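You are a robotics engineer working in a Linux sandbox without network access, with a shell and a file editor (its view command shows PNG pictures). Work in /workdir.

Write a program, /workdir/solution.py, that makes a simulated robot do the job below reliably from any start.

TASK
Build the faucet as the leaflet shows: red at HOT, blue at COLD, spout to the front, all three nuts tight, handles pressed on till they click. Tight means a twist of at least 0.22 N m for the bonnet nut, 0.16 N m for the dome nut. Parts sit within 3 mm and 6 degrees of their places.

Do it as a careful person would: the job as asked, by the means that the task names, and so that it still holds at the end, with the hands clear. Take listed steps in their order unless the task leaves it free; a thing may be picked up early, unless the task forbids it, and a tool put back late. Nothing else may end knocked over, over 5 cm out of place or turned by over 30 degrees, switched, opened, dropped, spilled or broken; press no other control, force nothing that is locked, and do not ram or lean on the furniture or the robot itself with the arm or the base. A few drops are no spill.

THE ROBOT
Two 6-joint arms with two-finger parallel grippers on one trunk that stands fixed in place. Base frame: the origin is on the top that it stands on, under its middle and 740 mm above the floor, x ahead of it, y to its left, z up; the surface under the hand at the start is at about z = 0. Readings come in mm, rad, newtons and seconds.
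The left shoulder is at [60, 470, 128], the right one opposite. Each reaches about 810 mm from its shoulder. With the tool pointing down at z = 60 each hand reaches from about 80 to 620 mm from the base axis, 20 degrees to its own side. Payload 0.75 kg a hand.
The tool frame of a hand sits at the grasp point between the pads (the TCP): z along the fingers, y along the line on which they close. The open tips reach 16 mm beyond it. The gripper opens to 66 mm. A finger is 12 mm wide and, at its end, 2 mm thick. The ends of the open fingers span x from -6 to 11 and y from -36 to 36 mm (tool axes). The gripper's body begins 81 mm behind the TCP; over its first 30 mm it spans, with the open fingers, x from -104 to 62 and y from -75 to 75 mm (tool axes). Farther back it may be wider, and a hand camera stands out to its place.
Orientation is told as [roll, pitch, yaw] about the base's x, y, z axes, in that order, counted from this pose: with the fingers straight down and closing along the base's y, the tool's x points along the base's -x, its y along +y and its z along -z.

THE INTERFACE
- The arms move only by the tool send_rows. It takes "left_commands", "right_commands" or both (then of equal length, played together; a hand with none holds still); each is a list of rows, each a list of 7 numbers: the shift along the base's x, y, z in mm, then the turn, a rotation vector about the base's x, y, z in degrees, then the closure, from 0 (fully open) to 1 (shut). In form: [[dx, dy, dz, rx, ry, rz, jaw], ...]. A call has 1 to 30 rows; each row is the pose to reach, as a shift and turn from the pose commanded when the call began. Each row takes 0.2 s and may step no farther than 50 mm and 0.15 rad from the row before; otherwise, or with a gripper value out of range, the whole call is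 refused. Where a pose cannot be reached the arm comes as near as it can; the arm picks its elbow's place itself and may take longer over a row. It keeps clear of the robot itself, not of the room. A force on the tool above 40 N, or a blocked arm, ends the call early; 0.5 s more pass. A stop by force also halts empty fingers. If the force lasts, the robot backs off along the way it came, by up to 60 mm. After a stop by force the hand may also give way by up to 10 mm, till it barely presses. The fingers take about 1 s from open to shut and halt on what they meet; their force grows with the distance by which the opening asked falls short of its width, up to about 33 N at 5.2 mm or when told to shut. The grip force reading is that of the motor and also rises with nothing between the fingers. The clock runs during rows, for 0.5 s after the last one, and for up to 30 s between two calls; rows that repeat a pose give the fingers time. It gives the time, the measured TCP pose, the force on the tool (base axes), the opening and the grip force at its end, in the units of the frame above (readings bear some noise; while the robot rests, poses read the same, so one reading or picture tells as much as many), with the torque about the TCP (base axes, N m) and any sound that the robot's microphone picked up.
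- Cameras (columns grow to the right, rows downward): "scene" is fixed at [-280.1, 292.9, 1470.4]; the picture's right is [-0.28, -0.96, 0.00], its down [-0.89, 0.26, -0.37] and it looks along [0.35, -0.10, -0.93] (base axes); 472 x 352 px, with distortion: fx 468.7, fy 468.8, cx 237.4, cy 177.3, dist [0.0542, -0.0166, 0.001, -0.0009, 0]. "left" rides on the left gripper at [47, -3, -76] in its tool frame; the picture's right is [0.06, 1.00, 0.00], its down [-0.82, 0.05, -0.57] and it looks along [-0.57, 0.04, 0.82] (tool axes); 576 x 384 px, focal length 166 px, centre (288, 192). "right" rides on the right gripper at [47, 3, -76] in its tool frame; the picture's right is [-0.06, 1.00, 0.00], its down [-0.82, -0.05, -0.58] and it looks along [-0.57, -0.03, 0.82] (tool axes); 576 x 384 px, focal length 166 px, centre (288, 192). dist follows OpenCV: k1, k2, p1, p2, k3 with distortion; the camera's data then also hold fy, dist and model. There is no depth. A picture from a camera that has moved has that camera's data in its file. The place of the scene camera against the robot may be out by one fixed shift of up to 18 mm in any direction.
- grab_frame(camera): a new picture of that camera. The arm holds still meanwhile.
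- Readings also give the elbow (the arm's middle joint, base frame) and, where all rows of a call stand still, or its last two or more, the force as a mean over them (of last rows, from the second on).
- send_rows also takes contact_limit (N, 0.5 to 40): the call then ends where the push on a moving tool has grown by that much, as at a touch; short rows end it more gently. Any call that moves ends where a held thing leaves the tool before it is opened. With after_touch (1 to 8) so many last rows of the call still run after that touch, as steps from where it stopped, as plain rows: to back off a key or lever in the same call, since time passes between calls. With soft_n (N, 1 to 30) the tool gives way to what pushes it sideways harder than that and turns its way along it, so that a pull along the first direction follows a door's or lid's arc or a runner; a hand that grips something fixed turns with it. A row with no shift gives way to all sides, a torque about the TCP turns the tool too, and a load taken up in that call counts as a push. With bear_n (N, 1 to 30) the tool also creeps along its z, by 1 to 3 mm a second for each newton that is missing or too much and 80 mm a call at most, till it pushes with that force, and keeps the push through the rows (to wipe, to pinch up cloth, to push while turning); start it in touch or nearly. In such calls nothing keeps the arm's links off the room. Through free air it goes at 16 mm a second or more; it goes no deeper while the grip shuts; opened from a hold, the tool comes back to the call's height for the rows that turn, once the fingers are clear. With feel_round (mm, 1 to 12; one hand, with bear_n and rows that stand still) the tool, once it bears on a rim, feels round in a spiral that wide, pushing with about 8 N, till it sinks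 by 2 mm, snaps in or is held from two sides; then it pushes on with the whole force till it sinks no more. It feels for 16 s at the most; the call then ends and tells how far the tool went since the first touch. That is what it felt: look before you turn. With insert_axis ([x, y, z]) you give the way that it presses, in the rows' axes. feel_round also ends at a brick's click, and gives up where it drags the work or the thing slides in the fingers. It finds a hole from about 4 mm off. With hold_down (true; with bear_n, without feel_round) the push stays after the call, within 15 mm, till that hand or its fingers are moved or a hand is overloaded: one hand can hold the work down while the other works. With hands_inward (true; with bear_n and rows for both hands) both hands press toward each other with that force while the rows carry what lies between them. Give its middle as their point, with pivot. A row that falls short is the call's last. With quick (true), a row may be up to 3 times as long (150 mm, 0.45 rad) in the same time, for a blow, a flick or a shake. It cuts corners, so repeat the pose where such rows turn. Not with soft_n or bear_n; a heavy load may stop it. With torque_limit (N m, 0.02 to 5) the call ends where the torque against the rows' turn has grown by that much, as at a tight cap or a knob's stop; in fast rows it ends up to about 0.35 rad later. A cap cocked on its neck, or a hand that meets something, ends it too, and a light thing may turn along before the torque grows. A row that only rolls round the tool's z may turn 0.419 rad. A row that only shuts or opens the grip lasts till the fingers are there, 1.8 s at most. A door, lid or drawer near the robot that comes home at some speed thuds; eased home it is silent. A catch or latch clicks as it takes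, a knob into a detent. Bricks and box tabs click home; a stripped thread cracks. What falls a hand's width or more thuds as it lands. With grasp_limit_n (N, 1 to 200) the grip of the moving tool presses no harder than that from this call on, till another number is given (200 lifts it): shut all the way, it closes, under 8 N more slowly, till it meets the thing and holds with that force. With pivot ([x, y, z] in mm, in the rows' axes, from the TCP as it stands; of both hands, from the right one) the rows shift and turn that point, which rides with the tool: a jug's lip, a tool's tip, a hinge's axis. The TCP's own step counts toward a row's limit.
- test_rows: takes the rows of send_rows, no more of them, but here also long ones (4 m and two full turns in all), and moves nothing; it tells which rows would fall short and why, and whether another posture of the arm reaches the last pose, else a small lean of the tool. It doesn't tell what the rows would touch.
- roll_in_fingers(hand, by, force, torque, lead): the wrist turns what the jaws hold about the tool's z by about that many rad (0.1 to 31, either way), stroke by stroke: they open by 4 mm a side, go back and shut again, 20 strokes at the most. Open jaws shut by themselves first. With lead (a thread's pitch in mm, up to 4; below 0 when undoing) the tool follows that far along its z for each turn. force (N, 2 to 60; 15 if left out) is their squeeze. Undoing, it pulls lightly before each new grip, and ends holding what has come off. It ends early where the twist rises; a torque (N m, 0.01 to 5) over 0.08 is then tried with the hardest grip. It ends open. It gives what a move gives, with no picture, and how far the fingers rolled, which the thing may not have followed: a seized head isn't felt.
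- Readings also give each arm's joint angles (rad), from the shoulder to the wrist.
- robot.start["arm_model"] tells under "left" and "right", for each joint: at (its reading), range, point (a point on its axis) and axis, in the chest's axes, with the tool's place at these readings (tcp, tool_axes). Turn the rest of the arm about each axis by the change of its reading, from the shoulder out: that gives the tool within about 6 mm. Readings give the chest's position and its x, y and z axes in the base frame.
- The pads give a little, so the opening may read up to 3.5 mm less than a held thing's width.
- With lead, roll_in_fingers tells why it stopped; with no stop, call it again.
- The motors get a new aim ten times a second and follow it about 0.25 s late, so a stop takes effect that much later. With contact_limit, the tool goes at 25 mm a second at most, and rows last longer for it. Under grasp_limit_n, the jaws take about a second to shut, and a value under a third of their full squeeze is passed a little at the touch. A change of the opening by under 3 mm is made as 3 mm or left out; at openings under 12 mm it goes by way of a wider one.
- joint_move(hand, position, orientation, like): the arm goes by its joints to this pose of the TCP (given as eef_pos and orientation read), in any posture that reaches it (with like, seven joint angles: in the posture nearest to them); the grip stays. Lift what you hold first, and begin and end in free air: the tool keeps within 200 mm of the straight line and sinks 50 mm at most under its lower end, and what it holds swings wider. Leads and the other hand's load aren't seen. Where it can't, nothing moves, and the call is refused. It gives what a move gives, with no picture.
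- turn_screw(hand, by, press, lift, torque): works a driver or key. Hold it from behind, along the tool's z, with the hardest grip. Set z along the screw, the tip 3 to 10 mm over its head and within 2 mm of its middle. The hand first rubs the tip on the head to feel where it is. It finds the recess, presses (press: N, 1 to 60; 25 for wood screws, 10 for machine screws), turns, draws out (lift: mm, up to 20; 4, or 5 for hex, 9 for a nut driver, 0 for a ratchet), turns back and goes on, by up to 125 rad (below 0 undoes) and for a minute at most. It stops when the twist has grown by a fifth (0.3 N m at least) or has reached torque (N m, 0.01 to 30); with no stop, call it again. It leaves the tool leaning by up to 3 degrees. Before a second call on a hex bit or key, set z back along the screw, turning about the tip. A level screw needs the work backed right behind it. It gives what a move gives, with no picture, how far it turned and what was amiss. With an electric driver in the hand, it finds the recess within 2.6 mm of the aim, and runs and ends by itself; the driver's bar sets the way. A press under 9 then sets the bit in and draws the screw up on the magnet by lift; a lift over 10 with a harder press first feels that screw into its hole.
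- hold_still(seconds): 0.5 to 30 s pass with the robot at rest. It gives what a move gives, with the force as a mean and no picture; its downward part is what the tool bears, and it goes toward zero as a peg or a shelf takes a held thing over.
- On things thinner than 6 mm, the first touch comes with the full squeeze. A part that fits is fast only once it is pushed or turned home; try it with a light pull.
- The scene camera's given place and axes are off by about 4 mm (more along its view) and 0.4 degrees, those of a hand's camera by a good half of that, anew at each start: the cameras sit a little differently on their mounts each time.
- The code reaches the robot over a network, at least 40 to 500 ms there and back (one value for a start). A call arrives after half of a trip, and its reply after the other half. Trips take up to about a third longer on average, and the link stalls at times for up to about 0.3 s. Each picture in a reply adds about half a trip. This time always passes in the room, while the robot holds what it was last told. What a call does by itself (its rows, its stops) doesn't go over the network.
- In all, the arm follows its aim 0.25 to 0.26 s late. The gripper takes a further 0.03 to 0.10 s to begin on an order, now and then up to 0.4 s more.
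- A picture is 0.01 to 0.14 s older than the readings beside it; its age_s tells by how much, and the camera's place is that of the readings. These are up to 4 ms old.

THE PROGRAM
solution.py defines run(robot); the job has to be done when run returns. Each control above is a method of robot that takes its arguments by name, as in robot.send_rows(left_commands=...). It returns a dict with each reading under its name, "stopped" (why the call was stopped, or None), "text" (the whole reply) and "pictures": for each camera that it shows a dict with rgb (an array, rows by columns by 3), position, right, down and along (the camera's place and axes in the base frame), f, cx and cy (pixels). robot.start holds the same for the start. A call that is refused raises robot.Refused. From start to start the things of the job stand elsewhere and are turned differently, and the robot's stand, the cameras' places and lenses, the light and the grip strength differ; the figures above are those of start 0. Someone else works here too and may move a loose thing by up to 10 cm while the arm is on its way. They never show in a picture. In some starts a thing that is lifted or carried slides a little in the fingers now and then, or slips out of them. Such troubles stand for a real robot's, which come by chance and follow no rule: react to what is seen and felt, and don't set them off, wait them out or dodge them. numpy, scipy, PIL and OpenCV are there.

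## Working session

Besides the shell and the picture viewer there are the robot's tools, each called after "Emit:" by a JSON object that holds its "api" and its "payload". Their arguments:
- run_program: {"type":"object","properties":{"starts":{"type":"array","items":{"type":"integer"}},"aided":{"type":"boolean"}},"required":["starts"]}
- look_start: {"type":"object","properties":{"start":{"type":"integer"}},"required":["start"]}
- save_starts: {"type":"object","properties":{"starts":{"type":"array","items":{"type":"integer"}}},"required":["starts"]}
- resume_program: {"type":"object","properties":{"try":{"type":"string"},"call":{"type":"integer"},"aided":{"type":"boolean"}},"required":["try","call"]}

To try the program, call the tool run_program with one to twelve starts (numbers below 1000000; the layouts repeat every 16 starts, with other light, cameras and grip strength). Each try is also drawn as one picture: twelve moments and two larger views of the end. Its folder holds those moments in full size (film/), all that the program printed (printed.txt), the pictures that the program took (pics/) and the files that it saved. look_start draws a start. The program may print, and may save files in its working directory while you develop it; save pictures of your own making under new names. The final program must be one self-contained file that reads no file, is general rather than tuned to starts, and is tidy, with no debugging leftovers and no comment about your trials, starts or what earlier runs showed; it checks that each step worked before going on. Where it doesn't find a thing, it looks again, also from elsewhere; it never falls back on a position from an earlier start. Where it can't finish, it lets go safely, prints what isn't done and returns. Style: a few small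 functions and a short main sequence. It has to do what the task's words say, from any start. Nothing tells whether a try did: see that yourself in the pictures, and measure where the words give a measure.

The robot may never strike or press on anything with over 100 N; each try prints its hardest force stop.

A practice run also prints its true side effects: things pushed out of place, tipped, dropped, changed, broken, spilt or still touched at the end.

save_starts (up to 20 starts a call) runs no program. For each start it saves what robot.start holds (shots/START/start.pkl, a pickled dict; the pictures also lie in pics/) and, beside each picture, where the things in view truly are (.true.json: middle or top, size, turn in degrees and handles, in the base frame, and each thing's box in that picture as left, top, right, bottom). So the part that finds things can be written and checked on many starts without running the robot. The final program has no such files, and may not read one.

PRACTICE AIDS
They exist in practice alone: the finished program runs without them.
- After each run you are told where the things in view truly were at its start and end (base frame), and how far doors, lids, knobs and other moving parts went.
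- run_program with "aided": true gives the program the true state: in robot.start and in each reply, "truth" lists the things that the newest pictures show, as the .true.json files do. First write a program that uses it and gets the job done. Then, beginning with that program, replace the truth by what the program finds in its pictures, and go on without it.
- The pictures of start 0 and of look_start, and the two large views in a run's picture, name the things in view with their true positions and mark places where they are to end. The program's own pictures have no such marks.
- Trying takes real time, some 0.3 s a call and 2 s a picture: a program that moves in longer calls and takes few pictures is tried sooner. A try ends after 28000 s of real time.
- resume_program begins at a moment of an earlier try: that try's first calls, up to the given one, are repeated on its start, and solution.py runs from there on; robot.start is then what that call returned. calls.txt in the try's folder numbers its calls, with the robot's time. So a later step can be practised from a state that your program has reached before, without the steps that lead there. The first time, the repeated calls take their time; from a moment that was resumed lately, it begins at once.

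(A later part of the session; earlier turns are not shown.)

```bash
cd /workdir && cat src/g_hands*
```

```text
# ------------------------------------------------------- picking and placing

def reach_for(world, part, take):
    """Brings the open hand down round a part, looking on the way. Returns the part as seen."""
    arm, grasp, rest = take.arm, np.linalg.inv(part.pose) @ take.tool, world.without(part)
    arm.closure = 1 - take.opening / OPEN
    travel(world, arm, backed(take.tool, 50))
    world.forget(part)
    views = []
    for back in (22, 7):
        views.append(arm.look())
        part = see_loose(rest, part, views if part.name == "spout" else views[-1:])
        trace("loose", views[-1], part)  #dev
        if not is_sure(part) and part.score[0] < 0.55:
            must(arm.slide(backed(arm.goal, 25)))
            raise Trouble("it is no longer where it was")
        must(arm.slide(backed(part.pose @ grasp, back), step=10))
    arm.settle(1.2, 3)
    must(arm.slide(part.pose @ grasp, step=3))
    arm.settle(1.4, 2)
    if apply(part.pose, part.shape.points)[:, 2].max() - apply(arm.goal, TIP * UP)[2] < 3.6:
        must(arm.slide(shifted(arm.goal, -4 * UP), step=1.5))
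    return part


def holds(arm, name):
    kind = kind_of(name)
    return arm.shut and 0.55 * kind.width < arm.gap < kind.width + kind.slack


def check_hold(arm, name):
    if not holds(arm, name):
        raise Trouble("the fingers do not hold it")


def grasp_part(world, arm, part):
    """Shuts the fingers on a part, which the other hand then lets go. Returns it in the tool's frame."""
    must(arm.set_gap(0))
    trace("shut", arm)  #dev
    check_hold(arm, part.name)
    if world.other_than(arm).shut:
        let_go(world.other_than(arm), OPEN)
    held = np.linalg.inv(arm.pose) @ part.pose
    return part.moved(shifted(held, [0, -apply(held, kind_of(part.name).pinch)[1], 0]))


def lift_up(world, arm, held):
    """Lifts a gripped part. Returns it as it sits in the fingers then."""
    must(arm.slide(shifted(arm.goal, (50 if held.name == "spout" else 35) * UP), step=8))
    check_hold(arm, held.name)
    return see_held(world, arm.look(), held)


def tool_for(held, move, lift=0.0):
    """The tool pose, near the planned one, that brings a held part to a height over its goal."""
    goal, planned, turns = move.goal, move.put.tool[:3, :3], kind_of(held.name).turns
    axes = swivel(planned @ held.axis, goal.axis) @ planned
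    if turns < 24:
        spin = heading(goal.pose[:3, :3].T @ axes @ held.pose[:3, 0])
        axes = turn(-wrap(spin, 2 * np.pi / turns) * goal.axis) @ axes
    return frame(goal.at + lift * UP - axes @ held.at, axes)


def let_go(arm, opening):
    """Eases off, opens the fingers and draws them back."""
    arm.follow([arm.joints], firm=False)
    arm.set_gap(opening)
    must(arm.slide(backed(arm.goal, 50), step=12))


def set_down(world, move, held):
    """Puts a held part on the table."""
    arm = move.put.arm
    travel(world, arm, tool_for(held, move, 40), held)
    held = see_held(world, arm.look(), held)
    must(arm.slide(tool_for(held, move, 9), step=12))
    arm.settle(2, 2)
    for lift in (4, 1, -2):
        must(arm.slide(tool_for(held, move, lift), step=1.5))
        if arm.pose[2, 3] < tool_for(held, move, 0.5)[2, 3]:
            break
    trace("set down", arm)  #dev
    world.loose.append(held.moved(shifted(move.goal.pose, (apply(arm.pose, held.at) - move.goal.at) * [1, 1, 0])))
    let_go(arm, move.put.opening)


def check_carry(world, move, held):
    """Looks how the part sits in the fingers and where the base is. Returns the part and its offset from its goal."""
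    view, place = move.put.arm.look(), np.linalg.inv(world.base.pose) @ move.goal.pose
    check_hold(move.put.arm, held.name)
    watch_base(world, view, held.moved(view.tool @ held.pose))
    held, move.goal.pose = see_held(world, view, held), world.base.pose @ place
    trace("offset", apply(view.tool, held.at) - move.goal.at)  #dev
    return held, apply(view.tool, held.at) - move.goal.at


def line_up(world, move, held):
    """Brings a held part from above its place to rest just over the close fit, by sight."""
    arm, kind = move.put.arm, kind_of(held.name)
    held, _ = check_carry(world, move, held)
    if kind.clear > kind.entry:
        must(arm.slide(tool_for(held, move, kind.clear + 6 - kind.home)))
        arm.settle(2, 2)
    for _ in range(3):
        must(arm.slide(tool_for(held, move, kind.entry + 4 - kind.home), step=6))
        arm.settle(0.7, 4)
        held, offset = check_carry(world, move, held)
        if np.hypot(*offset[:2]) < 1:
            break
    return held


def rock(arm):
    """Circles the tool, wider and wider, until what it holds sinks in. Returns whether it did."""
    centre = arm.goal
    for radius in (1.5, 2.5, 3.5):
        must(arm.follow([inverse(arm.side, shifted(centre, radius * out)) for out in (*circle(8), np.zeros(3))]))
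        trace("rock", arm)  #dev
        if arm.lag < 2.5:
            return True
    return False


def lower(world, move, held):
    """Lowers a held part over its place for as long as it goes and the hand has room."""
    arm, kind = move.put.arm, kind_of(held.name)
    lifts = [*np.arange(kind.entry - kind.home, max(kind.entry - kind.home - 10, 0), -3.0)]
    lowest, gap = kind.caught - kind.home - 8 if held.name == "spout" else 0, arm.gap
    for lift in (*lifts, *np.linspace(lifts[-1], lowest, int((lifts[-1] - lowest) / 6) + 2)[1:]):
        pose = tool_for(held, move, lift)
        if kind.home + lift < kind.caught - 4 and room_around(world, arm.side, [inverse(arm.side, pose)], arm.gap).min() < -1:
            break
        must(arm.slide(pose, step=2))
        trace("lower", arm)  #dev
        if abs(arm.gap - gap) > 1:
            break
        if arm.lag > 3.5 and (kind.home + lift + arm.lag < kind.caught + 0.5 or not rock(arm)):
            break


def put_on(world, move, held):
    """Puts a held part on the base, and lets go once it is caught there."""
    arm, kind = move.put.arm, kind_of(held.name)
    travel(world, arm, tool_for(held, move, kind.clear + 16 - kind.home), held)
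    for _ in range(4):
        held = line_up(world, move, held)
        lower(world, move, held)
        held, offset = check_carry(world, move, held)
        if kind.home + offset[2] < kind.caught + 1.5 and np.hypot(*offset[:2]) < (8 if held.name == "spout" else 3):
            world.mounted.append(move.goal)
            return let_go(arm, move.put.opening)
        must(arm.slide(shifted(arm.goal, (kind.clear + 14 - kind.home - offset[2] + arm.lag) * UP), step=5))
    raise Trouble("it does not go on")


def hand_over(world, move, held, receive):
    """Offers a held part to the other hand, which takes it and stands it on the table."""
    arm, grasp = move.put.arm, np.linalg.inv(move.goal.pose) @ receive.tool
    travel(world, arm, move.put.tool, held)
    held = see_held(world, arm.look(), held)
    part = held.moved(arm.pose @ held.pose)
    receive.tool = part.pose @ grasp
    onward = way_out(world, part, receive)
    if onward.goal is part:
        raise Trouble("there is no place to stand it")
    world.loose.append(part)
    try:
        carry(world, part, onward, set_down)
    finally:
        world.loose[:] = [thing for thing in world.loose if thing is not part]


def carry(world, part, move, deliver):
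    """Picks a part up and has it delivered. After a mishap the hand is left empty."""
    arm, held = move.take.arm, None
    part = reach_for(world, part, move.take)
    try:
        held = grasp_part(world, arm, part)
        held = lift_up(world, arm, held)
        deliver(world, move, held)
    except Trouble:
        if held and holds(arm, part.name):
            arm.setbacks.append(arm.pose)
            arm.slide(shifted(arm.goal, 30 * UP), step=6)
            set_down(world, way_out(world, part, move.take), see_held(world, arm.look(), held))
        elif arm.shut:
            world.last_seen[part.name] = arm.pose[:3, 3]
            if deliver is put_on and np.hypot(*(arm.pose - move.put.tool)[:2, 3]) < 30:
                world.mounted.append(move.goal)
            let_go(arm, max(move.take.opening, arm.gap + 8))
        raise


def pull_clear(world, part):
    """Drags a part that lies too close to something for a proper grasp toward open table."""
    rest, skin = world.without(part), apply(part.pose, part.shape.points)
    middle = apply(part.pose, kind_of(part.name).pinch) if part.name == "spout" else part.middle
    shift = max(45 * circle(16), key=lambda shift: np.minimum(rest.depth(np.linspace(middle, middle + shift, 5)), 50).mean()
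                - 0.1 * np.linalg.norm(middle + shift - [300, 100, 0]))
    tips = frame([*middle[:2], skin[:, 2].min() + 4])
    try:
        drag(world, [tips @ frame(axes=turn_z(yaw) @ turn_y(pitch)) @ fingertips_at((0, 0, 0), 0)
                     for yaw in YAWS for pitch in (-0.4, 0, 0.4)], min(2 * part.shape.size + 8, OPEN), frame(shift))
    finally:
        world.forget(part)


def bring(world, goal):
    """Makes one move of a part toward its goal on the base, finding the part first if need be."""
    while world.missing(goal.name):
        search(world, goal.name)
    part = max((part for part in world.loose if part.name == goal.name), key=lambda part: part.at[1])
    if upside_down(part):
        move, receive = plan_hand_over(world, part)
        deliver = partial(hand_over, receive=receive)
    else:
        move = plan_move(world, part, goal)
        deliver = put_on if move and move.goal is goal else set_down
    if not move:
        return pull_clear(world, part)
    trace("move", goal.name, move)  #dev
    carry(world, part, move, deliver)


# ------------------------------------------- screwing, pressing and shifting

PITCH = 1.5


def free_rolls(world, arm, pose, gap):
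    """The widest range through which the hand can roll at an upright tool pose."""
    q, rolls = inverse(arm.side, pose), np.linspace(-2.85, 2.85, 39)
    free = room_around(world, arm.side, [np.r_[q[:5], roll] for roll in rolls], gap).min(1) > 0
    free &= within_limits(np.r_[q[:5], 0]) and q[2] > STRETCHED
    runs = [[roll for roll, _ in run] for ok, run in itertools.groupby(zip(rolls, free), key=lambda pair: pair[1]) if ok]
    widest = max(runs, key=len, default=[0.0])
    return widest[0], widest[-1]


def wind_up(arm, torque):
    """Turns on in small steps for as long as the twist builds up. Returns whether it reached the torque."""
    for count in range(12):
        arm.roll(min(arm.planned[5] + 0.018, 3.03), firm=False, rest=2)
        trace("wind", arm)  #dev
        if arm.twist > torque or (count >= 2 and arm.twist < 0.13):
            break
    return arm.twist > torque


def stroke(arm, brisk, end, torque):
    """Turns what the fingers hold, slowly from one wrist angle on, up to another. Returns whether it got tight."""
    for angle, step in ((min(brisk, end), 0.13), (end, 0.05)):
        while arm.planned[5] < angle - 0.01:
            if (arm.roll(angle, step, firm=False, torque_limit=0.15) or arm.twist > 0.15) and wind_up(arm, torque):
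                return True
    return False


def tighten(world, nut, lift):
    """Screws a nut down from a height over its place, stroke by stroke. Returns whether it took its torque."""
    kind, turned, needed = kind_of(nut.name), 0.0, lift / PITCH * 2 * np.pi
    opening = kind.width + 12

    def grip_pose():
        return frame(nut.at + (TIP + 3.5 + max((needed - turned) * PITCH / (2 * np.pi) - 2, 1)) * UP, DOWN)

    arm = max(world.arms, key=lambda arm: np.ptp(free_rolls(world, arm, grip_pose(), opening)))
    start, end = free_rolls(world, arm, grip_pose(), opening)
    if end - start < 0.5:
        raise Trouble("there is no room to turn it")
    arm.closure = 1 - opening / OPEN
    travel(world, arm, backed(forward(arm.side, np.r_[inverse(arm.side, grip_pose())[:5], start]), 40))
    tight = False
    while not tight and turned < needed + 15:
        must(arm.roll(start))
        watch_base(world, arm.look())
        must(arm.slide(forward(arm.side, np.r_[inverse(arm.side, grip_pose())[:5], start]), step=8))
        arm.settle(1.1, 3)
        must(arm.set_gap(0))
        trace("stroke grip", arm)  #dev
        if not holds(arm, nut.name):
            break
        tight = stroke(arm, start + needed - turned - 5, end, kind.torque)
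        turned += arm.joints[5] - start
        trace("stroke", arm, turned)  #dev
        arm.follow([arm.joints], firm=False)
        arm.set_gap(opening)
    let_go(arm, opening)
    return tight


def press(world, part, lift, force):
    """Presses a part down with the fingertips until it clicks or the push has grown by the force. Returns whether it clicked."""
    top, gap = kind_of(part.name).top
    routes = [[fingertips_at(part.at + (top + by) * UP, yaw) for by in (lift + 25, lift + 6, 4)] for yaw in YAWS]
    arm, (high, near, home) = easiest(world.without(part), routes, gap)
    arm.closure = 1 - gap / OPEN
    travel(world, arm, high)
    must(arm.slide(near))
    arm.settle(1, 3)
    limit, clicked, stop = min(arm.push + force, 36), False, None
    while not (clicked or stop) and arm.push < limit and arm.lag < force and arm.pose[2, 3] > home[2, 3] - 12:
        stop = arm.slide(shifted(arm.goal, (-3 if arm.push < limit - 12 else -1.5) * UP), step=1.6)
        trace("press", arm)  #dev
        clicked = any(sound in str(arm.reply.get("heard")) for sound in ("click", "snap"))
    must(arm.slide(high, step=8))
    return clicked


def drag(world, tools, opening, change):
    """Grips a thing by the easiest of some tool poses and moves it over its support. Returns how far the hand came."""
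    arm, (tool, high, _) = easiest(world, [[tool, backed(tool, 60), backed(change @ tool, 60)] for tool in tools], opening)
    arm.closure = 1 - opening / OPEN
    travel(world, arm, high)
    must(arm.slide(tool, step=10))
    arm.settle(1.2, 3)
    must(arm.set_gap(0))
    start = arm.pose
    arm.slide(change @ start, step=2)
    trace("drag", arm)  #dev
    shift = (arm.pose - start)[:3, 3] * [1, 1, 0]
    let_go(arm, opening)
    return shift
```

```bash
cd /workdir && cat src/c4_fit* src/c5_find* src/c7_world*
```

```text
# ----------------------------------------------------------- model fitting

SIGHT_STEPS = np.geomspace(1.2, 130, 24)


@dataclass(eq=False)
class Thing:
    name: str
    pose: np.ndarray
    shape: Shape = None
    score: tuple = (0.0, 0.0)

    def __post_init__(self):
        self.shape = self.shape or SHAPES[self.name]

    @property
    def at(self):
        return self.pose[:3, 3]

    @property
    def axis(self):
        return self.pose[:3, 2]

    @property
    def middle(self):
        return apply(self.pose, self.shape.middle)

    def moved(self, pose):
        return Thing(self.name, pose, self.shape)

    def distance(self, points):
        return self.shape.distance((points - self.at) @ self.pose[:3, :3])


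def in_sight(view, points, things):
    """Which points the view shows, unhidden by the fingers or the things."""
    seen = view.sample(view.free, points) > 0
    for thing in things:
        rays = unit(view.eye - points)
        along = np.maximum(((thing.middle - points) * rays).sum(1), 0)
        near = seen & (np.linalg.norm(points + along[:, None] * rays - thing.middle, axis=1) < thing.shape.size)
        if near.any():
            depth = thing.distance(points[near, None] + rays[near, None] * SIGHT_STEPS[:, None])
            seen[near] = (depth.min(1) > -0.25) & (thing.distance(points[near]) > -0.4)
    return seen


def visible_edges(thing, view, others):
    step = np.clip(np.linalg.norm(thing.middle - view.eye) / 70, 1.2, 4)
    points, directions = thing.shape.edges(apply(np.linalg.inv(thing.pose), view.eye), step)
    seen = in_sight(view, apply(thing.pose, points), [thing, *others])
    return points[seen], directions[seen]


def edge_pixels(view, pose, points, directions):
    """Where edges lie in the picture, and their normals there."""
    pixels = view.project(apply(pose, points))
    return pixels, unit(view.project(apply(pose, points + 0.1 * directions)) - pixels)[:, ::-1] * [1, -1]


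def edge_strength(view, pixels, normals, offsets):
    """How clearly the picture has an edge with these normals, 0 to 1, at offsets along them."""
    slopes = read_pixels(view.slopes, pixels[:, None] + offsets[:, None] * normals[:, None])
    n = normals[:, None, None].astype(np.float32)
    across = ((slopes[..., :3] * n[..., 0] + slopes[..., 3:] * n[..., 1]) ** 2).sum(-1)
    strength = np.sqrt(np.maximum(across - 2 * ((slopes ** 2).sum(-1) - across), 0))
    return strength / (strength + 0.04)


def edge_clearness(view, pose, points, directions):
    """For each point of a model's edges, how clearly the picture has that edge."""
    return edge_strength(view, *edge_pixels(view, pose, points, directions), np.array([-0.7, 0, 0.7])).max(1)


def nearest_edges(view, pixels, normals, reach):
    """For each model point, the offset to the picture's best edge nearby, and that edge's strength."""
    offsets = np.arange(-2 * reach - 1, 2 * reach + 1.01, 0.5)
    strength = edge_strength(view, pixels, normals, offsets)
    before, here, after = strength[:, :-2], strength[:, 1:-1], strength[:, 2:]
    merit = here * ((here > before) & (here >= after)) * np.exp(-0.25 * (offsets[1:-1] / reach) ** 2)
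    best = np.arange(len(pixels)), merit.argmax(1)
    refine = 0.25 * (after - before)[best] / np.maximum((2 * here - before - after)[best], 1e-4)
    return offsets[1:-1][best[1]] + np.clip(refine, -0.3, 0.3), merit[best]


def fit(thing, views, spread, others=(), pivot=None, reaches=(3, 2, 1.2, 0.8)):
    """Moves a thing until its edges lie on those of the pictures.

    The spread tells how far it may shift along, and turn about, each axis of the pivot frame."""
    pivot = frame(thing.middle) if pivot is None else pivot
    basis = np.kron(np.eye(2), pivot[:3, :3]) * spread
    start, centre, x = thing, pivot[:3, 3], np.zeros(6)
    for reach in reaches:
        edges = [visible_edges(thing, view, others) for view in views]
        for _ in range(2):
            rows, misses, weights = [np.zeros((0, 6))], [[]], [[]]
            for view, (points, directions) in zip(views, edges):
                if len(points) > 5:
                    pixels, normals = edge_pixels(view, thing.pose, points, directions)
                    miss, weight = nearest_edges(view, pixels, normals, reach)
                    world = apply(thing.pose, points)
                    pull = np.column_stack([((view.project(world + 0.1 * e) - pixels) * normals).sum(1) * 10 for e in np.eye(3)])
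                    rows.append(np.hstack([pull, np.cross(world - centre, pull)]) @ basis)
                    misses.append(miss)
                    weights.append(weight ** 2)
            rows, misses, weights = map(np.concatenate, (rows, misses, weights))
            step = np.zeros(6)
            for _ in range(5):
                weighted = rows.T * weights / (1 + ((misses - rows @ step) / (0.5 * reach)) ** 2)
                step = np.linalg.solve(weighted @ rows + np.eye(6), weighted @ misses - x)
            x += step
            twist = basis @ x
            thing = start.moved(frame(centre + twist[:3], turn(twist[3:])) @ frame(-centre) @ start.pose)
    return thing


# ---------------------------------------------------------- finding things

CELL = 2.0
GRID = plane_grid([-40, -360, 0], [0, CELL, 0], [CELL, 0, 0], 560, 380)


def paint_map(views, height):
    """The paints that the views show on a level plane; the nearest view counts most."""
    strips = []
    for points in np.array_split(GRID + height * UP, 20):
        total, weights = 0, 1e-6
        for view in views:
            pixels = view.project(points)
            weight = read_pixels(view.free, pixels) * (4e4 / ((points - view.eye) ** 2).sum(-1)) ** 1.5
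            total, weights = total + read_pixels(view.paints, pixels) * weight[..., None], weights + weight
        strips.append((total / weights[..., None]).astype(np.float16))
    return np.concatenate(strips)


level_map = lru_cache(8)(paint_map)


def disc(radius):
    size = 2 * int(radius / CELL) + 1
    return cv2.getStructuringElement(cv2.MORPH_ELLIPSE, (size, size))


def patches(layer, radius):
    """Middles of the round patches in a map, the clearest first."""
    inner, outer = (cv2.filter2D(layer.astype(np.float32), -1, disc(r) / disc(r).sum()) for r in (radius, 1.42 * radius + 3))
    contrast = np.pad((inner - outer)[10:-10, 10:-10], 10)
    peaks = (contrast == cv2.dilate(contrast, disc(12))) & (contrast > 0.04)
    return GRID[peaks][np.argsort(-contrast[peaks])]


def painted_skin(shape, poses, count):
    """Points of the skin whose paint is known, in each pose, with their normals and paints."""
    painted = np.flatnonzero(shape.paints != OTHER)
    chosen = painted[(np.arange(count) * 0.618 % 1 * len(painted)).astype(int)]
    turned = np.swapaxes(poses[:, :3, :3], 1, 2)
    return shape.points[chosen] @ turned + poses[:, None, :3, 3], shape.normals[chosen] @ turned, shape.paints[chosen]


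def paint_shown(view, points, normals, paints):
    """How large each skin point is in the view, and how much it has its paint. Chrome is grey where it mirrors the room."""
    pixels, rays = view.project(points), view.eye - points
    distance = np.linalg.norm(rays, axis=-1)
    facing = (rays * normals).sum(-1) / distance
    telling = (paints != CHROME) | (2 * facing * normals[..., 2] - rays[..., 2] / distance > 0.1)
    size = np.maximum(facing, 0) * telling * read_pixels(view.free, pixels) / distance ** 2
    return size, read_pixels(view.paints, pixels)[:, np.arange(len(paints)), paints % 6]


def likeness(shape, poses, views, count):
    """For each pose, how much more of the shape's skin shows its own paint than does not."""
    skin = painted_skin(shape, poses, count)
    return sum((size * (shown - 0.4)).sum(1) for size, shown in (paint_shown(view, *skin) for view in views))


def likeliest(name, poses, views, count=200):
    poses = np.array(poses)
    chunks = np.array_split(poses, len(poses) * count // 20000 + 1)
    return Thing(name, poses[np.argmax(np.concatenate([likeness(SHAPES[name], chunk, views, count) for chunk in chunks]))])


def rate(thing, views, others=()):
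    """How clearly the views show the thing's edges and its paints, each from 0 to 1."""
    edges, paints = np.array([0, 1e-5]), np.array([0, 1e-5])
    skin = painted_skin(thing.shape, thing.pose[None], 400)
    for view in views:
        points, directions = visible_edges(thing, view, others)
        if len(points) > 5:
            clearness = edge_clearness(view, thing.pose, points, directions)
            edges += np.array([clearness.sum(), len(points)]) / np.sum((view.eye - thing.middle) ** 2)
        size, shown = paint_shown(view, *skin)
        size = size[0] * in_sight(view, skin[0][0] + 0.3 * skin[1][0], [thing, *others])
        paints += [size @ shown[0], size.sum()]
    return edges[0] / edges[1], paints[0] / paints[1]


def best_views(views, point, others=(), count=5):
    """The nearest views that have a point in sight."""
    seeing = [view for view in views if in_sight(view, np.array([point], float), others)[0]]
    return sorted(seeing, key=lambda view: np.linalg.norm(view.eye - point))[:count]


def spread_out(pose, reach, step, yaws):
    """The pose shifted over a square and turned by each of the yaws, in degrees."""
    shifts = np.arange(-reach, reach + 0.1, step)
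    return [frame(pose[:3, 3] + [x, y, 0], turn_z(np.radians(yaw)) @ pose[:3, :3])
            for x in shifts for y in shifts for yaw in yaws]


def find_large(name, poses, views):
    thing = likeliest(name, poses, views)
    thing = likeliest(name, spread_out(thing.pose, 12, 4, (-4, -2, 0, 2, 4)), views, 600)
    return fit(thing, views, [8, 8, 1, 0, 0, 0.06], reaches=(4, 3, 2, 1.2))


def find_base(views):
    seats = patches(paint_map(views, 72)[..., BRASS], 14)[:25]
    poses = [frame((a + b) / 2, turn_z(heading(b - a))) for a, b in itertools.combinations(seats, 2)
             if abs(np.linalg.norm(b - a) - 2 * SEAT_SPACING) < 16]
    if not poses:
        raise Trouble("the base is not in sight")
    base = find_large("base", poses, views)
    dots = apply(base.pose, [(x, y, 40) for y in (-42, 42) for x in (-124.7, 124.7)])
    shown = sum(view.sample(view.paints, dots) * in_sight(view, dots + UP, [base])[:, None] for view in views)
    if shown[0, RED] + shown[1, BLUE] < shown[3, RED] + shown[2, BLUE]:
        base = base.moved(base.pose @ frame(axes=turn_z(np.pi)))
    return base


def find_board(views):
    places = patches(paint_map(views, 12)[..., WOOD], 80)[:3]
    board = find_large("board", [p for at in places for p in spread_out(frame(at), 60, 20, range(0, 180, 10))], views)
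    return max(board, board.moved(board.pose @ frame(axes=turn_z(np.pi))), key=lambda way: rate(Thing("fittings", way.pose), views)[0])


def find_leaflet(views):
    return find_large("leaflet", spread_out(frame((520, 170, 0), turn_y(np.radians(-62.5))), 120, 15, (-5, 0, 5)), views)


@dataclass
class Look:
    """How a part shows from above in one of the ways it can rest."""
    paint: int
    spot: tuple
    radius: float
    yaws: int = 1
    lean: tuple = (0, 0, 0)  # degrees about z, then x, then y


def cartridge_looks(paint):
    return [Look(paint, (0, 0, 26), 10), Look(paint, (0, 0, 16), 12, 24, (0, 0, 104)), Look(paint, (0, 0, 16), 12, 24, (0, 0, 78))]


def handle_looks(paint):
    return [Look(paint, (0, 0, 21), 26, 36), Look(paint, (0, 0, 16), 26, 36, (0, 0, 180)), Look(paint, (0, 0, 18), 20, 36, (45, 0, 58))]


LOOKS = {
    "spout": [Look(GREY, (0, 0, 43), 19, 120), Look(GREY, (0, 0, 43), 19, 120, (0, 0, 17)),
              Look(GREY, (0, 0, 21), 20, 120, (0, 90, 2.5)), Look(GREY, (0, 0, 21), 20, 120, (0, -90, 2.5))],
    "hot handle": handle_looks(RED),
    "cold handle": handle_looks(BLUE),
    "hot cartridge": cartridge_looks(RED),
    "cold cartridge": cartridge_looks(BLUE),
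    "bonnet nut": [Look(BRASS, (0, 0, 14), 17), Look(BRASS, (0, 0, 2), 17, 1, (0, 0, 180)), Look(BRASS, (0, 0, 8), 13, 24, (0, 0, 90))],
    "bearing ring": [Look(GREY, (0, 0, 4), 20)],
    "bell cover": [Look(GREY, (0, 0, 28), 19), Look(GREY, (0, 0, 2), 25, 1, (0, 0, 180)), Look(GREY, (0, 0, 12), 18, 24, (0, 0, 101))],
    "dome nut": [Look(GREY, (0, 0, 18), 17), Look(GREY, (0, 0, 0), 19, 1, (0, 0, 180)), Look(GREY, (0, 0, 9), 14, 24, (0, 0, 90))],
}


# ------------------------------------------------------------------- world

BOARD_TOP, CLUTTER_HEIGHT = 12.0, 105.0


class Hull:
    """A convex obstacle: what lies behind all of its planes, each given by a point and a normal."""

    def __init__(self, *planes):
        self.normals = unit(np.array([normal for _, normal in planes], float))
        self.levels = np.array([np.dot(point, normal) for (point, _), normal in zip(planes, self.normals)])

    def distance(self, points):
        return (points @ self.normals.T - self.levels).max(-1)


class Clutter:
    """Unknown things on the table, taken as columns over their footprints."""

    def __init__(self, footprint):
        inside, outside = (cv2.distanceTransform(m, cv2.DIST_L2, 5) for m in (footprint, 1 - footprint))
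        self.field = CELL * (outside - inside)

    def distance(self, points):
        row, column = (np.clip((points[..., k] - GRID[0, 0, k]) / CELL + 0.5, 0, self.field.shape[k] - 1).astype(int) for k in (0, 1))
        return np.maximum(self.field[row, column], points[..., 2] - CLUTTER_HEIGHT)


def robot_body():
    foot = Shape(Lathe([(0, 0, OTHER), (105, 0, OTHER), (105, 10, OTHER), (68, 10, OTHER), (68, 85, OTHER),
                        (50, 85, OTHER), (50, 170, OTHER), (0, 170, OTHER)]))
    mast = Shape(rod((0, 0, 0), (0, 0, 35), 50, OTHER), rod((0, 0, 0), (0, 0, 105), 40, OTHER),
                 rod((0, 0, 90), (-80, -10, 550), 28, OTHER))
    return [Thing("mast", np.eye(4), mast)] + [Thing("foot", frame(at * [1, 1, 0]), foot) for at in SHOULDERS.values()]


def leaflet_stand(leaflet):
    """The space under the leaflet and its back leaf."""
    across, normal = leaflet.pose[:3, 1], leaflet.axis
    ridge = apply(leaflet.pose, [297, 0, 0])
    return Hull((ridge, normal), (ridge, unit(normal * [-1, -1, 0]) + [0, 0, 0.2]), (ridge, UP),
                (ridge + 212 * across, across), (ridge - 212 * across, -across))


def bare_map(views):
    """Where some view shows bare table or wood."""
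    shown = (view.sample(view.paints[..., WOOD:] * view.free[..., None], GRID).sum(-1) for view in views)
    return np.any([cv2.blur(layer, (5, 5)) > 0.8 for layer in shown], axis=0)


def find_wall(bare):
    """The wall along the table's left edge, if there is one within reach."""
    rows = (GRID[:, 0, 0] > 200) & (GRID[:, 0, 0] < 560)
    x, y = GRID[rows, 0, 0], (bare[rows] * GRID[rows, :, 1]).max(1) + 3
    slope = np.median((y[60:] - y[:-60]) / (x[60:] - x[:-60]))
    return Hull(((0, np.median(y - slope * x), 0), (slope, -1, 0)))


class World:
    """What is known of the table and the things on it."""

    def __init__(self, arms, views, base, board):
        self.arms, self.base, self.board, self.leaflet = arms, base, board, find_leaflet(views)
        self.fittings, self.loose, self.mounted = Thing("fittings", board.pose), [], []
        self.absent, self.last_seen, self.base_astray = [], {}, False
        bare = bare_map(views)
        self.fixed, self.body = [find_wall(bare), leaflet_stand(self.leaflet)], robot_body()
        known = self.depth(GRID + 5 * UP) < 15
        footprint = ~bare & ~known & (paint_map(views, 0)[..., WOOD:].sum(-1) < 0.5)
        self.fixed.append(Clutter(cv2.morphologyEx(footprint.astype(np.uint8), cv2.MORPH_OPEN, disc(16))))

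    @property
    def things(self):
        things = self.base, self.board, self.fittings, self.leaflet, *self.loose, *self.mounted
        return [thing for thing in things if thing not in self.absent]

    def missing(self, name):
        return COUNTS[name] - sum(thing.name == name for thing in self.things)

    def other_than(self, arm):
        return next(other for other in self.arms if other is not arm)

    def without(self, *things):
        """The world as it would be with some things taken away."""
        other = copy.copy(self)
        other.absent = [*self.absent, *things]
        return other

    def holding(self, part):
        """The world as it would be with a part added."""
        other = copy.copy(self)
        other.loose = [*self.loose, part]
        return other

    def forget(self, part):
        """Takes a loose part off the list, and notes where to look for it."""
        self.loose.remove(part)
        self.last_seen[part.name] = part.middle

    def place_base(self, base):
        """Takes a new pose of the base, with all that is on it."""
        change = base.pose @ np.linalg.inv(self.base.pose)
        for thing in (self.base, *self.mounted):
            thing.pose = change @ thing.pose

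    def depth(self, points):
        """Distances of points from all that stands on the table, as far as they are small."""
        depth = np.min([obstacle.distance(points) for obstacle in self.fixed], axis=0)
        for thing in (*self.body, *self.things):
            near = np.sum((points - thing.middle) ** 2, axis=-1) < (thing.shape.size + 65) ** 2
            depth[near] = np.minimum(depth[near], thing.distance(points[near]))
        return depth

    def apart(self, points):
        """Distances of points from the loose parts, as seen from above."""
        skins = [apply(part.pose, part.shape.points)[:, :2] for part in self.loose]
        return KDTree(np.concatenate([[(1e4, 0)], *skins])).query(points[..., :2])[0]

    def floors(self, name, points):
        """The heights at which a part may rest, each with a mask of the points where it may."""
        outside = self.board.distance(points * [1, 1, 0] + 6 * UP)
        floors = [(0.0, outside > -5), (BOARD_TOP, outside < 12)]
        floors += [(top, self.base.distance(points * [1, 1, 0] + (top - 10) * UP) < 0) for top in (40.0, 60.0) if name != "spout"]
        return floors + [(BOARD_TOP + 8, outside < 0)] * (name == "bearing ring")

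    def candidates(self, name, views, near=None, reach=np.inf):
        """The ways in which a part may be lying about, each fitted to the views, the best first."""
        found = []
        for look in LOOKS[name]:
            axes = Rotation.from_euler("zxy", look.lean, degrees=True).as_matrix()
            lift = axes[2] @ look.spot - (SHAPES[name].points @ axes[2]).min()
            for k, (floor, _) in enumerate(self.floors(name, GRID[0, :1])):
                spots = patches(level_map(tuple(views), 5 * round((floor + lift) / 5))[..., look.paint], look.radius)
                spots = spots[self.floors(name, spots)[k][1]] + (floor + lift) * UP
                if near is not None:
                    spots = spots[np.linalg.norm((spots - near)[:, :2], axis=1) < reach]
                room = np.minimum(self.depth(spots) - min(lift, look.radius) / 2, self.apart(spots) - 0.7 * look.radius)
                for spot in spots[room > 0][:6]:
                    poses = [frame(spot, turn_z(2 * np.pi * n / look.yaws) @ axes) @ frame(-np.array(look.spot))
                             for n in range(look.yaws)]
                    found += self.try_poses(name, look, poses, best_views(views, spot, self.things))
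        return sorted(found, key=lambda thing: -np.prod(thing.score))

    def try_poses(self, name, look, poses, views):
        if look.yaws > 1:
            skins = painted_skin(SHAPES[name], np.array(poses), 60)[0]
            poses = [pose for pose, depth in zip(poses, self.depth(skins)) if np.percentile(depth, 15) > -5]
        if not poses or not views:
            return []
        thing = likeliest(name, poses, views)
        thing = likeliest(name, spread_out(thing.pose, 6, 3, (-3, 0, 3) if look.yaws > 1 else (0,)), views, 400)
        tilt = 0.1 if look.lean[2] % 180 else 0
        thing = fit(thing, views, [3, 3, 0.3 + 15 * tilt, tilt, tilt, 0.1 * (look.yaws > 1)], self.things)
        thing.score = rate(thing, views, self.things)
        return [thing]
```

```bash
cd /workdir && cat src/c0_view* src/c2_models* src/d_tour* rec.py sub.py dbg.py f.sh
```

```text
# ---------------------------------------------------------------- pictures

RED, BLUE, BRASS, GREY, WOOD, TABLE, OTHER = range(7)
CHROME = GREY + 6
# Corners of one finger: tool x, distance outward from its pad, tool z.
FINGER = np.array([(-1.6, -0.2, 15), (8.8, -0.2, 15.8), (8.8, 2, 15.8), (-22, 4.5, -45), (26, 7, -38), (25, 26, -38),
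                   (29, 26, -48), (-20, 6, -68), (22, 45, -68), (-20, 90, -68)])
# The outline that an open finger shows to its hand's camera, in the tool frame.
FINGER_OUTLINE = np.array([(19.72, 55.4, -38), (8.55, 33.33, 15.38), (-1.13, 32.95, 14.5), (-19.04, 37.52, -40)])


class View:
    """A hand camera's picture, with the camera's place corrected by its arm's calibration."""

    def __init__(self, arm, picture):
        self.arm, self.rgb, self.gap = arm, picture["rgb"], arm.gap
        self.focal = picture["f"]
        self.centre = np.array([picture["cx"], picture["cy"]]) - 0.5
        self.reported, self.read_pose = camera_frame(picture), arm.read_pose()
        self.locate()

    def locate(self):
        self.joints = inverse(self.arm.side, self.reported @ np.linalg.inv(self.arm.mount))
        self.tool = forward(self.arm.side, self.joints + self.arm.errors[:6])
        self.camera = self.tool @ self.arm.true_mount()
        self.eye = self.camera[:3, 3]

    @cached_property
    def free(self):
        return self.clear_of_fingers(1)

    def logs(self):
        return np.log(cv2.GaussianBlur(self.rgb.astype(np.float32), (0, 0), 0.6) + 20)

    def tints(self):
        logs = self.logs()
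        return logs[..., ::2] - logs[..., 1:2]

    @cached_property
    def paints(self):
        """How much each pixel looks like each paint, judged against the table's colour."""
        a, b = np.moveaxis(cv2.GaussianBlur(self.tints(), (0, 0), 0.5) - self.arm.table_tint, 2, 0)
        red, blue, brass = ramp(np.minimum(a, a + b), 0.1, 0.22), ramp(b, 0.29, 0.39), ramp(-a - b, 0.14, 0.22)
        plain = (1 - red) * (1 - blue) * (1 - brass)
        grey = plain * ramp((b - a) / self.arm.white, 0.48, 0.76)
        wood = (plain - grey) * ramp(-a - b, 0.025, 0.055)
        return packed([red, blue, brass, grey, wood, plain - grey - wood])

    @cached_property
    def slopes(self):
        logs = self.logs()
        return packed([cv2.Scharr(logs, -1, *order, scale=1 / 32) for order in ((1, 0), (0, 1))])

    def project(self, points):
        local = (np.asarray(points) - self.eye) @ self.camera[:3, :3]
        return self.centre + self.focal * local[..., :2] / np.maximum(local[..., 2:], 1e-3)

    def local_rays(self, pixels):
        flat = (np.asarray(pixels, float) - self.centre) / self.focal
        return unit(np.concatenate([flat, np.ones_like(flat[..., :1])], axis=-1))

    def sample(self, image, points):
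        return read_pixels(image, self.project(points))

    def clear_of_fingers(self, margin):
        mask = np.ones(self.rgb.shape[:2], np.uint8)
        for sign in (-1, 1):
            corners = self.project(apply(self.tool, (FINGER + [0, self.gap / 2, 0]) * [1, sign, 1]))
            cv2.fillConvexPoly(mask, cv2.convexHull(np.round(corners).astype(np.int32)), 0)
        mask[-25:] = 0
        return cv2.erode(mask, np.ones((2 * margin + 1,) * 2), borderValue=0)


def ramp(x, low, high):
    return np.clip((x - low) / (high - low), 0, 1)


def camera_frame(picture):
    axes = np.array([picture["right"], picture["down"], picture["along"]]).T
    return frame(picture["position"], Rotation.from_matrix(axes).as_matrix())


def packed(layers):
    """Layers of a picture in fixed point, which read_pixels undoes."""
    return (np.dstack(layers) * 8192).astype(np.int16)


def read_pixels(image, pixels):
    flat = np.clip(pixels, -9, 9999).astype(np.float32).reshape(-1, 2)
    padded = np.resize(flat, (len(flat) // 512 + 1, 512, 2))
    values = cv2.remap(image, padded, None, cv2.INTER_LINEAR).reshape(-1, *image.shape[2:])
    values = values[:len(flat)].reshape(*pixels.shape[:-1], *image.shape[2:])
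    return values / np.float32(8192) if image.dtype == np.int16 else values


# ------------------------------------------------- the things of the job

SEAT_SPACING = 101.6
PIPE = unit(np.array([123.0, 0.0, 55.0]))


def cartridge_shape(paint):
    return Shape(Lathe([(0, 0, paint), (7.5, 0, paint), (8.5, 1, paint), (8.5, 17, BRASS), (11, 17, BRASS), (11, 19, BRASS),
                        (8, 19, paint), (8, 32, paint), (7, 33, paint), (3.8, 33, BRASS), (3.8, 48, BRASS), (3, 49, BRASS),
                        (0, 49, BRASS)]))


def handle_shape(paint):
    hub = Lathe([(4, 0, paint), (10, 0, paint), (11, 8, paint), (11, 25, paint), (10.3, 26, paint), (9.3, 26, GREY), (0, 26, OTHER),
                 (0, 14, OTHER), (4, 14, OTHER)])
    spoke = [(0, 9, paint), (3.6, 9, paint), (3.6, 21, paint), (5, 24, paint), (5, 26.5, paint), (3.5, 29, paint), (0, 30, paint)]
    return Shape(hub, *(Lathe(spoke, frame(20 * UP, turn_z(k * np.pi / 2) @ turn_y(np.pi / 2))) for k in range(4)))


def base_shape():
    seat = [(0, 55, BRASS), (12, 55, BRASS), (12, 64, BRASS), (13.3, 65, BRASS), (13.3, 73.5, BRASS), (12, 75, BRASS),
            (9.5, 75, BRASS), (9.3, 60, BRASS), (0, 60, BRASS)]
    post = [(0, 55, GREY), (21.5, 55, GREY), (21.5, 66, GREY), (12, 66, BRASS), (12, 113, BRASS), (10.5, 115, BRASS),
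            (8, 115, BRASS), (8, 124.5, BRASS), (6.5, 126, BRASS), (0, 126, BRASS)]
    return Shape(Slab((0, 0, 20), (300, 110, 40), WOOD), Slab((0, 0, 50), (262, 58, 20), GREY, 29), Lathe(post),
                 *(Lathe(seat, frame((x, 0, 0))) for x in (-SEAT_SPACING, SEAT_SPACING)),
                 *(rod((x, -42, 39), (x, -42, 40.3), 6.8, paint) for x, paint in ((-124.7, RED), (124.7, BLUE))))


def spout_shape():
    hub = Lathe([(12.3, 0, CHROME), (19.5, 0, CHROME), (19.5, 43, CHROME), (12.3, 43, OTHER)])
    bends = [(15, 0, 21.5), (53, 0, 25.5), (176, 0, 80.5), (186, 0, 79), (190.5, 0, 70), (190.5, 0, 56)]
    return Shape(hub, *(rod(a, b, 8.2, CHROME) for a, b in zip(bends, bends[1:])), rod((190.5, 0, 38), (190.5, 0, 57), 10.8, CHROME))


def fittings_shape():
    """The sockets, bars and pegs on the parts board."""
    socket = [(9, 12, WOOD), (12.5, 12, WOOD), (12.5, 22, WOOD), (9, 22, WOOD)]
    return Shape(*(Lathe(socket, frame((x, -35, 0))) for x in (-9, 67)), *(Slab((x, -35, 16), (6, 30, 8), WOOD) for x in (-99, -81)),
                 rod((100, 38, 12), (100, 38, 40), 11.5, WOOD), rod((-90, 38, 12), (-90, 38, 50), 9, WOOD))


SHAPES = {
    "base": base_shape(),
    "board": Shape(Slab((0, 0, 6), (280, 150, 12), WOOD)),
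    "fittings": fittings_shape(),
    "leaflet": Shape(Slab((148.5, 0, -1), (297, 420, 2), GREY)),
    "hot cartridge": cartridge_shape(RED),
    "cold cartridge": cartridge_shape(BLUE),
    "bonnet nut": Shape(Lathe([(13.5, 0, BRASS), (16.6, 0, BRASS), (16.6, 15, BRASS), (16, 16, BRASS), (8.5, 16, OTHER),
                               (8.5, 13, OTHER), (13.5, 13, OTHER)])),
    "bell cover": Shape(Lathe([(18.3, 0, CHROME), (25.5, 0, CHROME), (25.5, 2.5, CHROME), (23, 8, CHROME), (21, 20, CHROME),
                               (18.5, 28, CHROME), (8.5, 28, OTHER), (8.5, 23, OTHER), (18.3, 23, OTHER)])),
    "bearing ring": Shape(Lathe([(12.4, 0, GREY), (19.5, 0, GREY), (19.5, 4, GREY), (12.4, 4, GREY)])),
    "spout": spout_shape(),
    "dome nut": Shape(Lathe([(8, 0, CHROME), (19, 0, CHROME), (19, 13, CHROME), (18, 16, GREY), (13, 19.7, GREY),
                             (0, 22, OTHER), (0, 13, OTHER), (8, 13, OTHER)])),
    "hot handle": handle_shape(RED),
    "cold handle": handle_shape(BLUE),
}


TOURS = {
    "left": [((330, 490, 250), 0, 12, 0), ((480, 460, 240), 0, 0, 10), ((440, 400, 240), -10, -12, -15),
             ((430, 330, 250), 12, 0, -110), ((480, 200, 250), 8, -10, 10), ((370, 70, 240), -10, 0, 55),
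             ((200, 140, 230), 10, 0, -120), ((200, 260, 230), 0, 5, 0), ((350, 250, 220), -12, 0, -25),
             ((330, 450, 250), -8, 0, 70)],
    "right": [((540, -190, 230), 0, -15, 5), ((450, -60, 240), 10, -18, 50), ((290, -30, 230), -8, -8, 10),
              ((190, -130, 220), 0, 0, 45), ((190, -170, 230), 0, 0, 170), ((330, -130, 230), 12, 0, 140),
              ((480, -150, 230), -12, -12, 80), ((380, -190, 220), 10, 0, 15)],
}
PARKED = {"left": hand_pose((330, 440, 270), 0, 0, 0), "right": hand_pose((350, -430, 270), 0, 0, 0)}


def tour(arm, rise):
    views = []
    for stop in TOURS[arm.side]:
        must(arm.swing(inverse(arm.side, shifted(hand_pose(*stop), rise * UP))))
        views.append(arm.look())
    must(arm.swing(inverse(arm.side, PARKED[arm.side])))
    arm.mount = mean_frame([np.linalg.inv(view.read_pose) @ view.reported for view in views])
    arm.table_tint = table_tint(views)
    arm.white = white_level(views)
    return views


def table_tint(views):
    grid = plane_grid([120, 300, 0], [0, -10, 0], [10, 0, 0], 50, 38).reshape(-1, 3)
    tints = np.concatenate([view.sample(view.tints(), grid[view.sample(view.free, grid) > 0]) for view in views])
    tint = np.median(tints, axis=0)
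    for _ in range(4):
        tint = np.median(tints[np.linalg.norm(tints - tint, axis=1) < 0.06], axis=0)
    return tint


def white_level(views):
    """How much bluer than the table the colourless things are in this light."""
    a, b = np.concatenate([view.tints()[::4, ::4][view.free[::4, ::4] > 0] - view.arm.table_tint for view in views]).T
    return np.median((b - a)[(b - a > 0.17) & (np.abs(a + b) < 0.06)])




import pickle as _pk, time as _time, traceback as _tb
np.set_printoptions(precision=1,suppress=True,linewidth=200)
_REC=None; _OUT=[]
def _say(*a): _OUT.append(' '.join(map(str,a)))
class Recorder:
    def __init__(s, robot):
        s.robot=robot; s.start=robot.start; s.Refused=robot.Refused; s.log=[]; s.notes=[]
    def __getattr__(s, name):
        def call(**kw):
            r=getattr(s.robot,name)(**kw); s.log.append((name,kw,{**r,'text':'','pictures':{k:{**p,'rgb':None} for k,p in r.get('pictures',{}).items()}}))
            if name=='send_rows':
                x=[l for l in r['text'].split('\n') if 'out of reach' in l or not l.startswith(('left','right','chest','t:','stops so far'))]
                if x: _say(f'#{len(s.log)}  !!',*x)
            return r
        return call
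    def seen(s,view): view.call=len(s.log); view.truth=s.log[-1][2].get('truth',[])
    def note(s,*a): s.notes.append((len(s.log),)+a)
    def dump(s):
        _pk.dump(dict(start=s.start,log=s.log,notes=s.notes),open('log.pkl','wb')); open('trace.txt','w').write('\n'.join(_OUT)+'\n')
def _true(view,th):
    n={'base':'faucet base','spout':'swivel spout'}.get(th.name,th.name)
    T=[t for t in view.truth if t['name']==n]
    if not T: return ''
    t=min(T,key=lambda t:np.linalg.norm(t['centre']-th.middle))
    return f" true-seen {t['centre']-th.middle} foot {t['foot_top_z'][0]:.0f} tilt {t['tilt']:.0f} yaw {t['yaw']:.0f}"
def trace(tag,*a):
    r=_REC; h=f'#{len(r.log)} {tag}:'
    if isinstance(a[0],View):
        v,th=a; r.note('fit',tag,v.call,th.name,th.pose.copy(),th.score)
        x=f" hand {apply(np.linalg.inv(v.tool),th.at)}" if tag=='held' else ''
        _say(h,th.name,th.at,f'tilt {np.degrees(tilt(th.axis)):.0f} yaw {np.degrees(heading(th.pose[:3,0])):.1f} score %.2f/%.2f'%tuple(th.score)+x+_true(v,th))
    elif isinstance(a[0],Arm):
        m=a[0]; p,c=m.pose,m.goal
        _say(h,p[:3,3],'miss',p[:3,3]-c[:3,3],'F',np.array(m.reading('contact_force')),'Tz %.2f q6 %.2f gap'%(m.reading('ft_torque')[2],m.joints[5]),m.gap,*(np.round(x,2) for x in a[1:]))
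    elif tag=='move':
        m=a[1]; _say('\n'+h,a[0],m.take.arm.side,'cost %.1f'%m.cost,'at',m.take.tool[:3,3],'to',m.goal.at,'tilts %.0f %.0f'%tuple(np.degrees(tilt(-g.tool[:3,2])) for g in (m.take,m.put)),'cpu %.0f'%_time.process_time())
    elif tag=='found':
        if len(r.log)>42:
            _say(h,a[0],*[f'{t.at} tilt {np.degrees(tilt(t.axis)):.0f} %.2f/%.2f'%tuple(t.score)+_true(a[2],t) for t in a[1]] or ['none',[(t['centre'],t['tilt']) for t in a[2].truth if t['name'].endswith(a[0])]])
            for t in a[1]: r.note('fit',tag,a[2].call,t.name,t.pose.copy(),t.score)
    elif tag=='survey':
        w=a[0]
        for m in w.arms: r.note('errors',m.side,m.errors.copy(),m.mount.copy())
        r.note('things',[(t.name,t.pose.copy()) for t in w.things])
        _say(h,'base',w.base.at,[(t.name,round(float(np.prod(t.score)),2)) for t in w.loose])
    else: _say(h,*a)
_run=run
def run(robot):
    global _REC
    _REC=Recorder(robot)
    try: _run(_REC)
    except Exception: print(_tb.format_exc()[-1500:]); _say(_tb.format_exc())
    finally:
        import resource; _say('peak MB',resource.getrusage(0).ru_maxrss//1024,'cpu %.0f'%_time.process_time()); _REC.dump()
def sub(p,*pairs):
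    p='/workdir/src/'+p; s=open(p).read()
    for a,b in zip(pairs[::2],pairs[1::2]):
        assert s.count(a)==1,(p,s.count(a),a); s=s.replace(a,b)
    open(p,'w').write(s)
def cut(p,start,end,new):
    p='/workdir/src/'+p; s=open(p).read(); a=s.index(start); b=s.index(end,a+1) if end else len(s)
    open(p,'w').write(s[:a]+new+s[b:])
"""world of a run at some call, from truth + survey notes"""
from off import *
import lib
lib.trace=lambda *a:None
def world_of(run):
    D,arms,views=replay(run.replace('_','_start'))
    th=[n for n in D['notes'] if n[1]=='things'][0][2]
    T=[Thing(n,p.copy()) for n,p in th]
    w=World([arms['left'],arms['right']],views[:18],T[0],T[1]); w.loose=T[4:]
    return w,views,D
def drop(w,name,near=None):
    ps=[p for p in w.loose if p.name==name]
    w.loose.remove(max(ps,key=lambda p:p.at[1]))
# f <run> <fromcall> <tocall> [width]
f () { awk -v a=$2 -v b=$3 '{n=substr($1,2)+0; if(substr($1,1,1)=="#") c=n; if(c>=a&&c<=b) print}' runs/${1/_/_start}/trace.txt | sed 's/score //; s/true-seen/ts/' | cut -c1-${4:-170}; }
```

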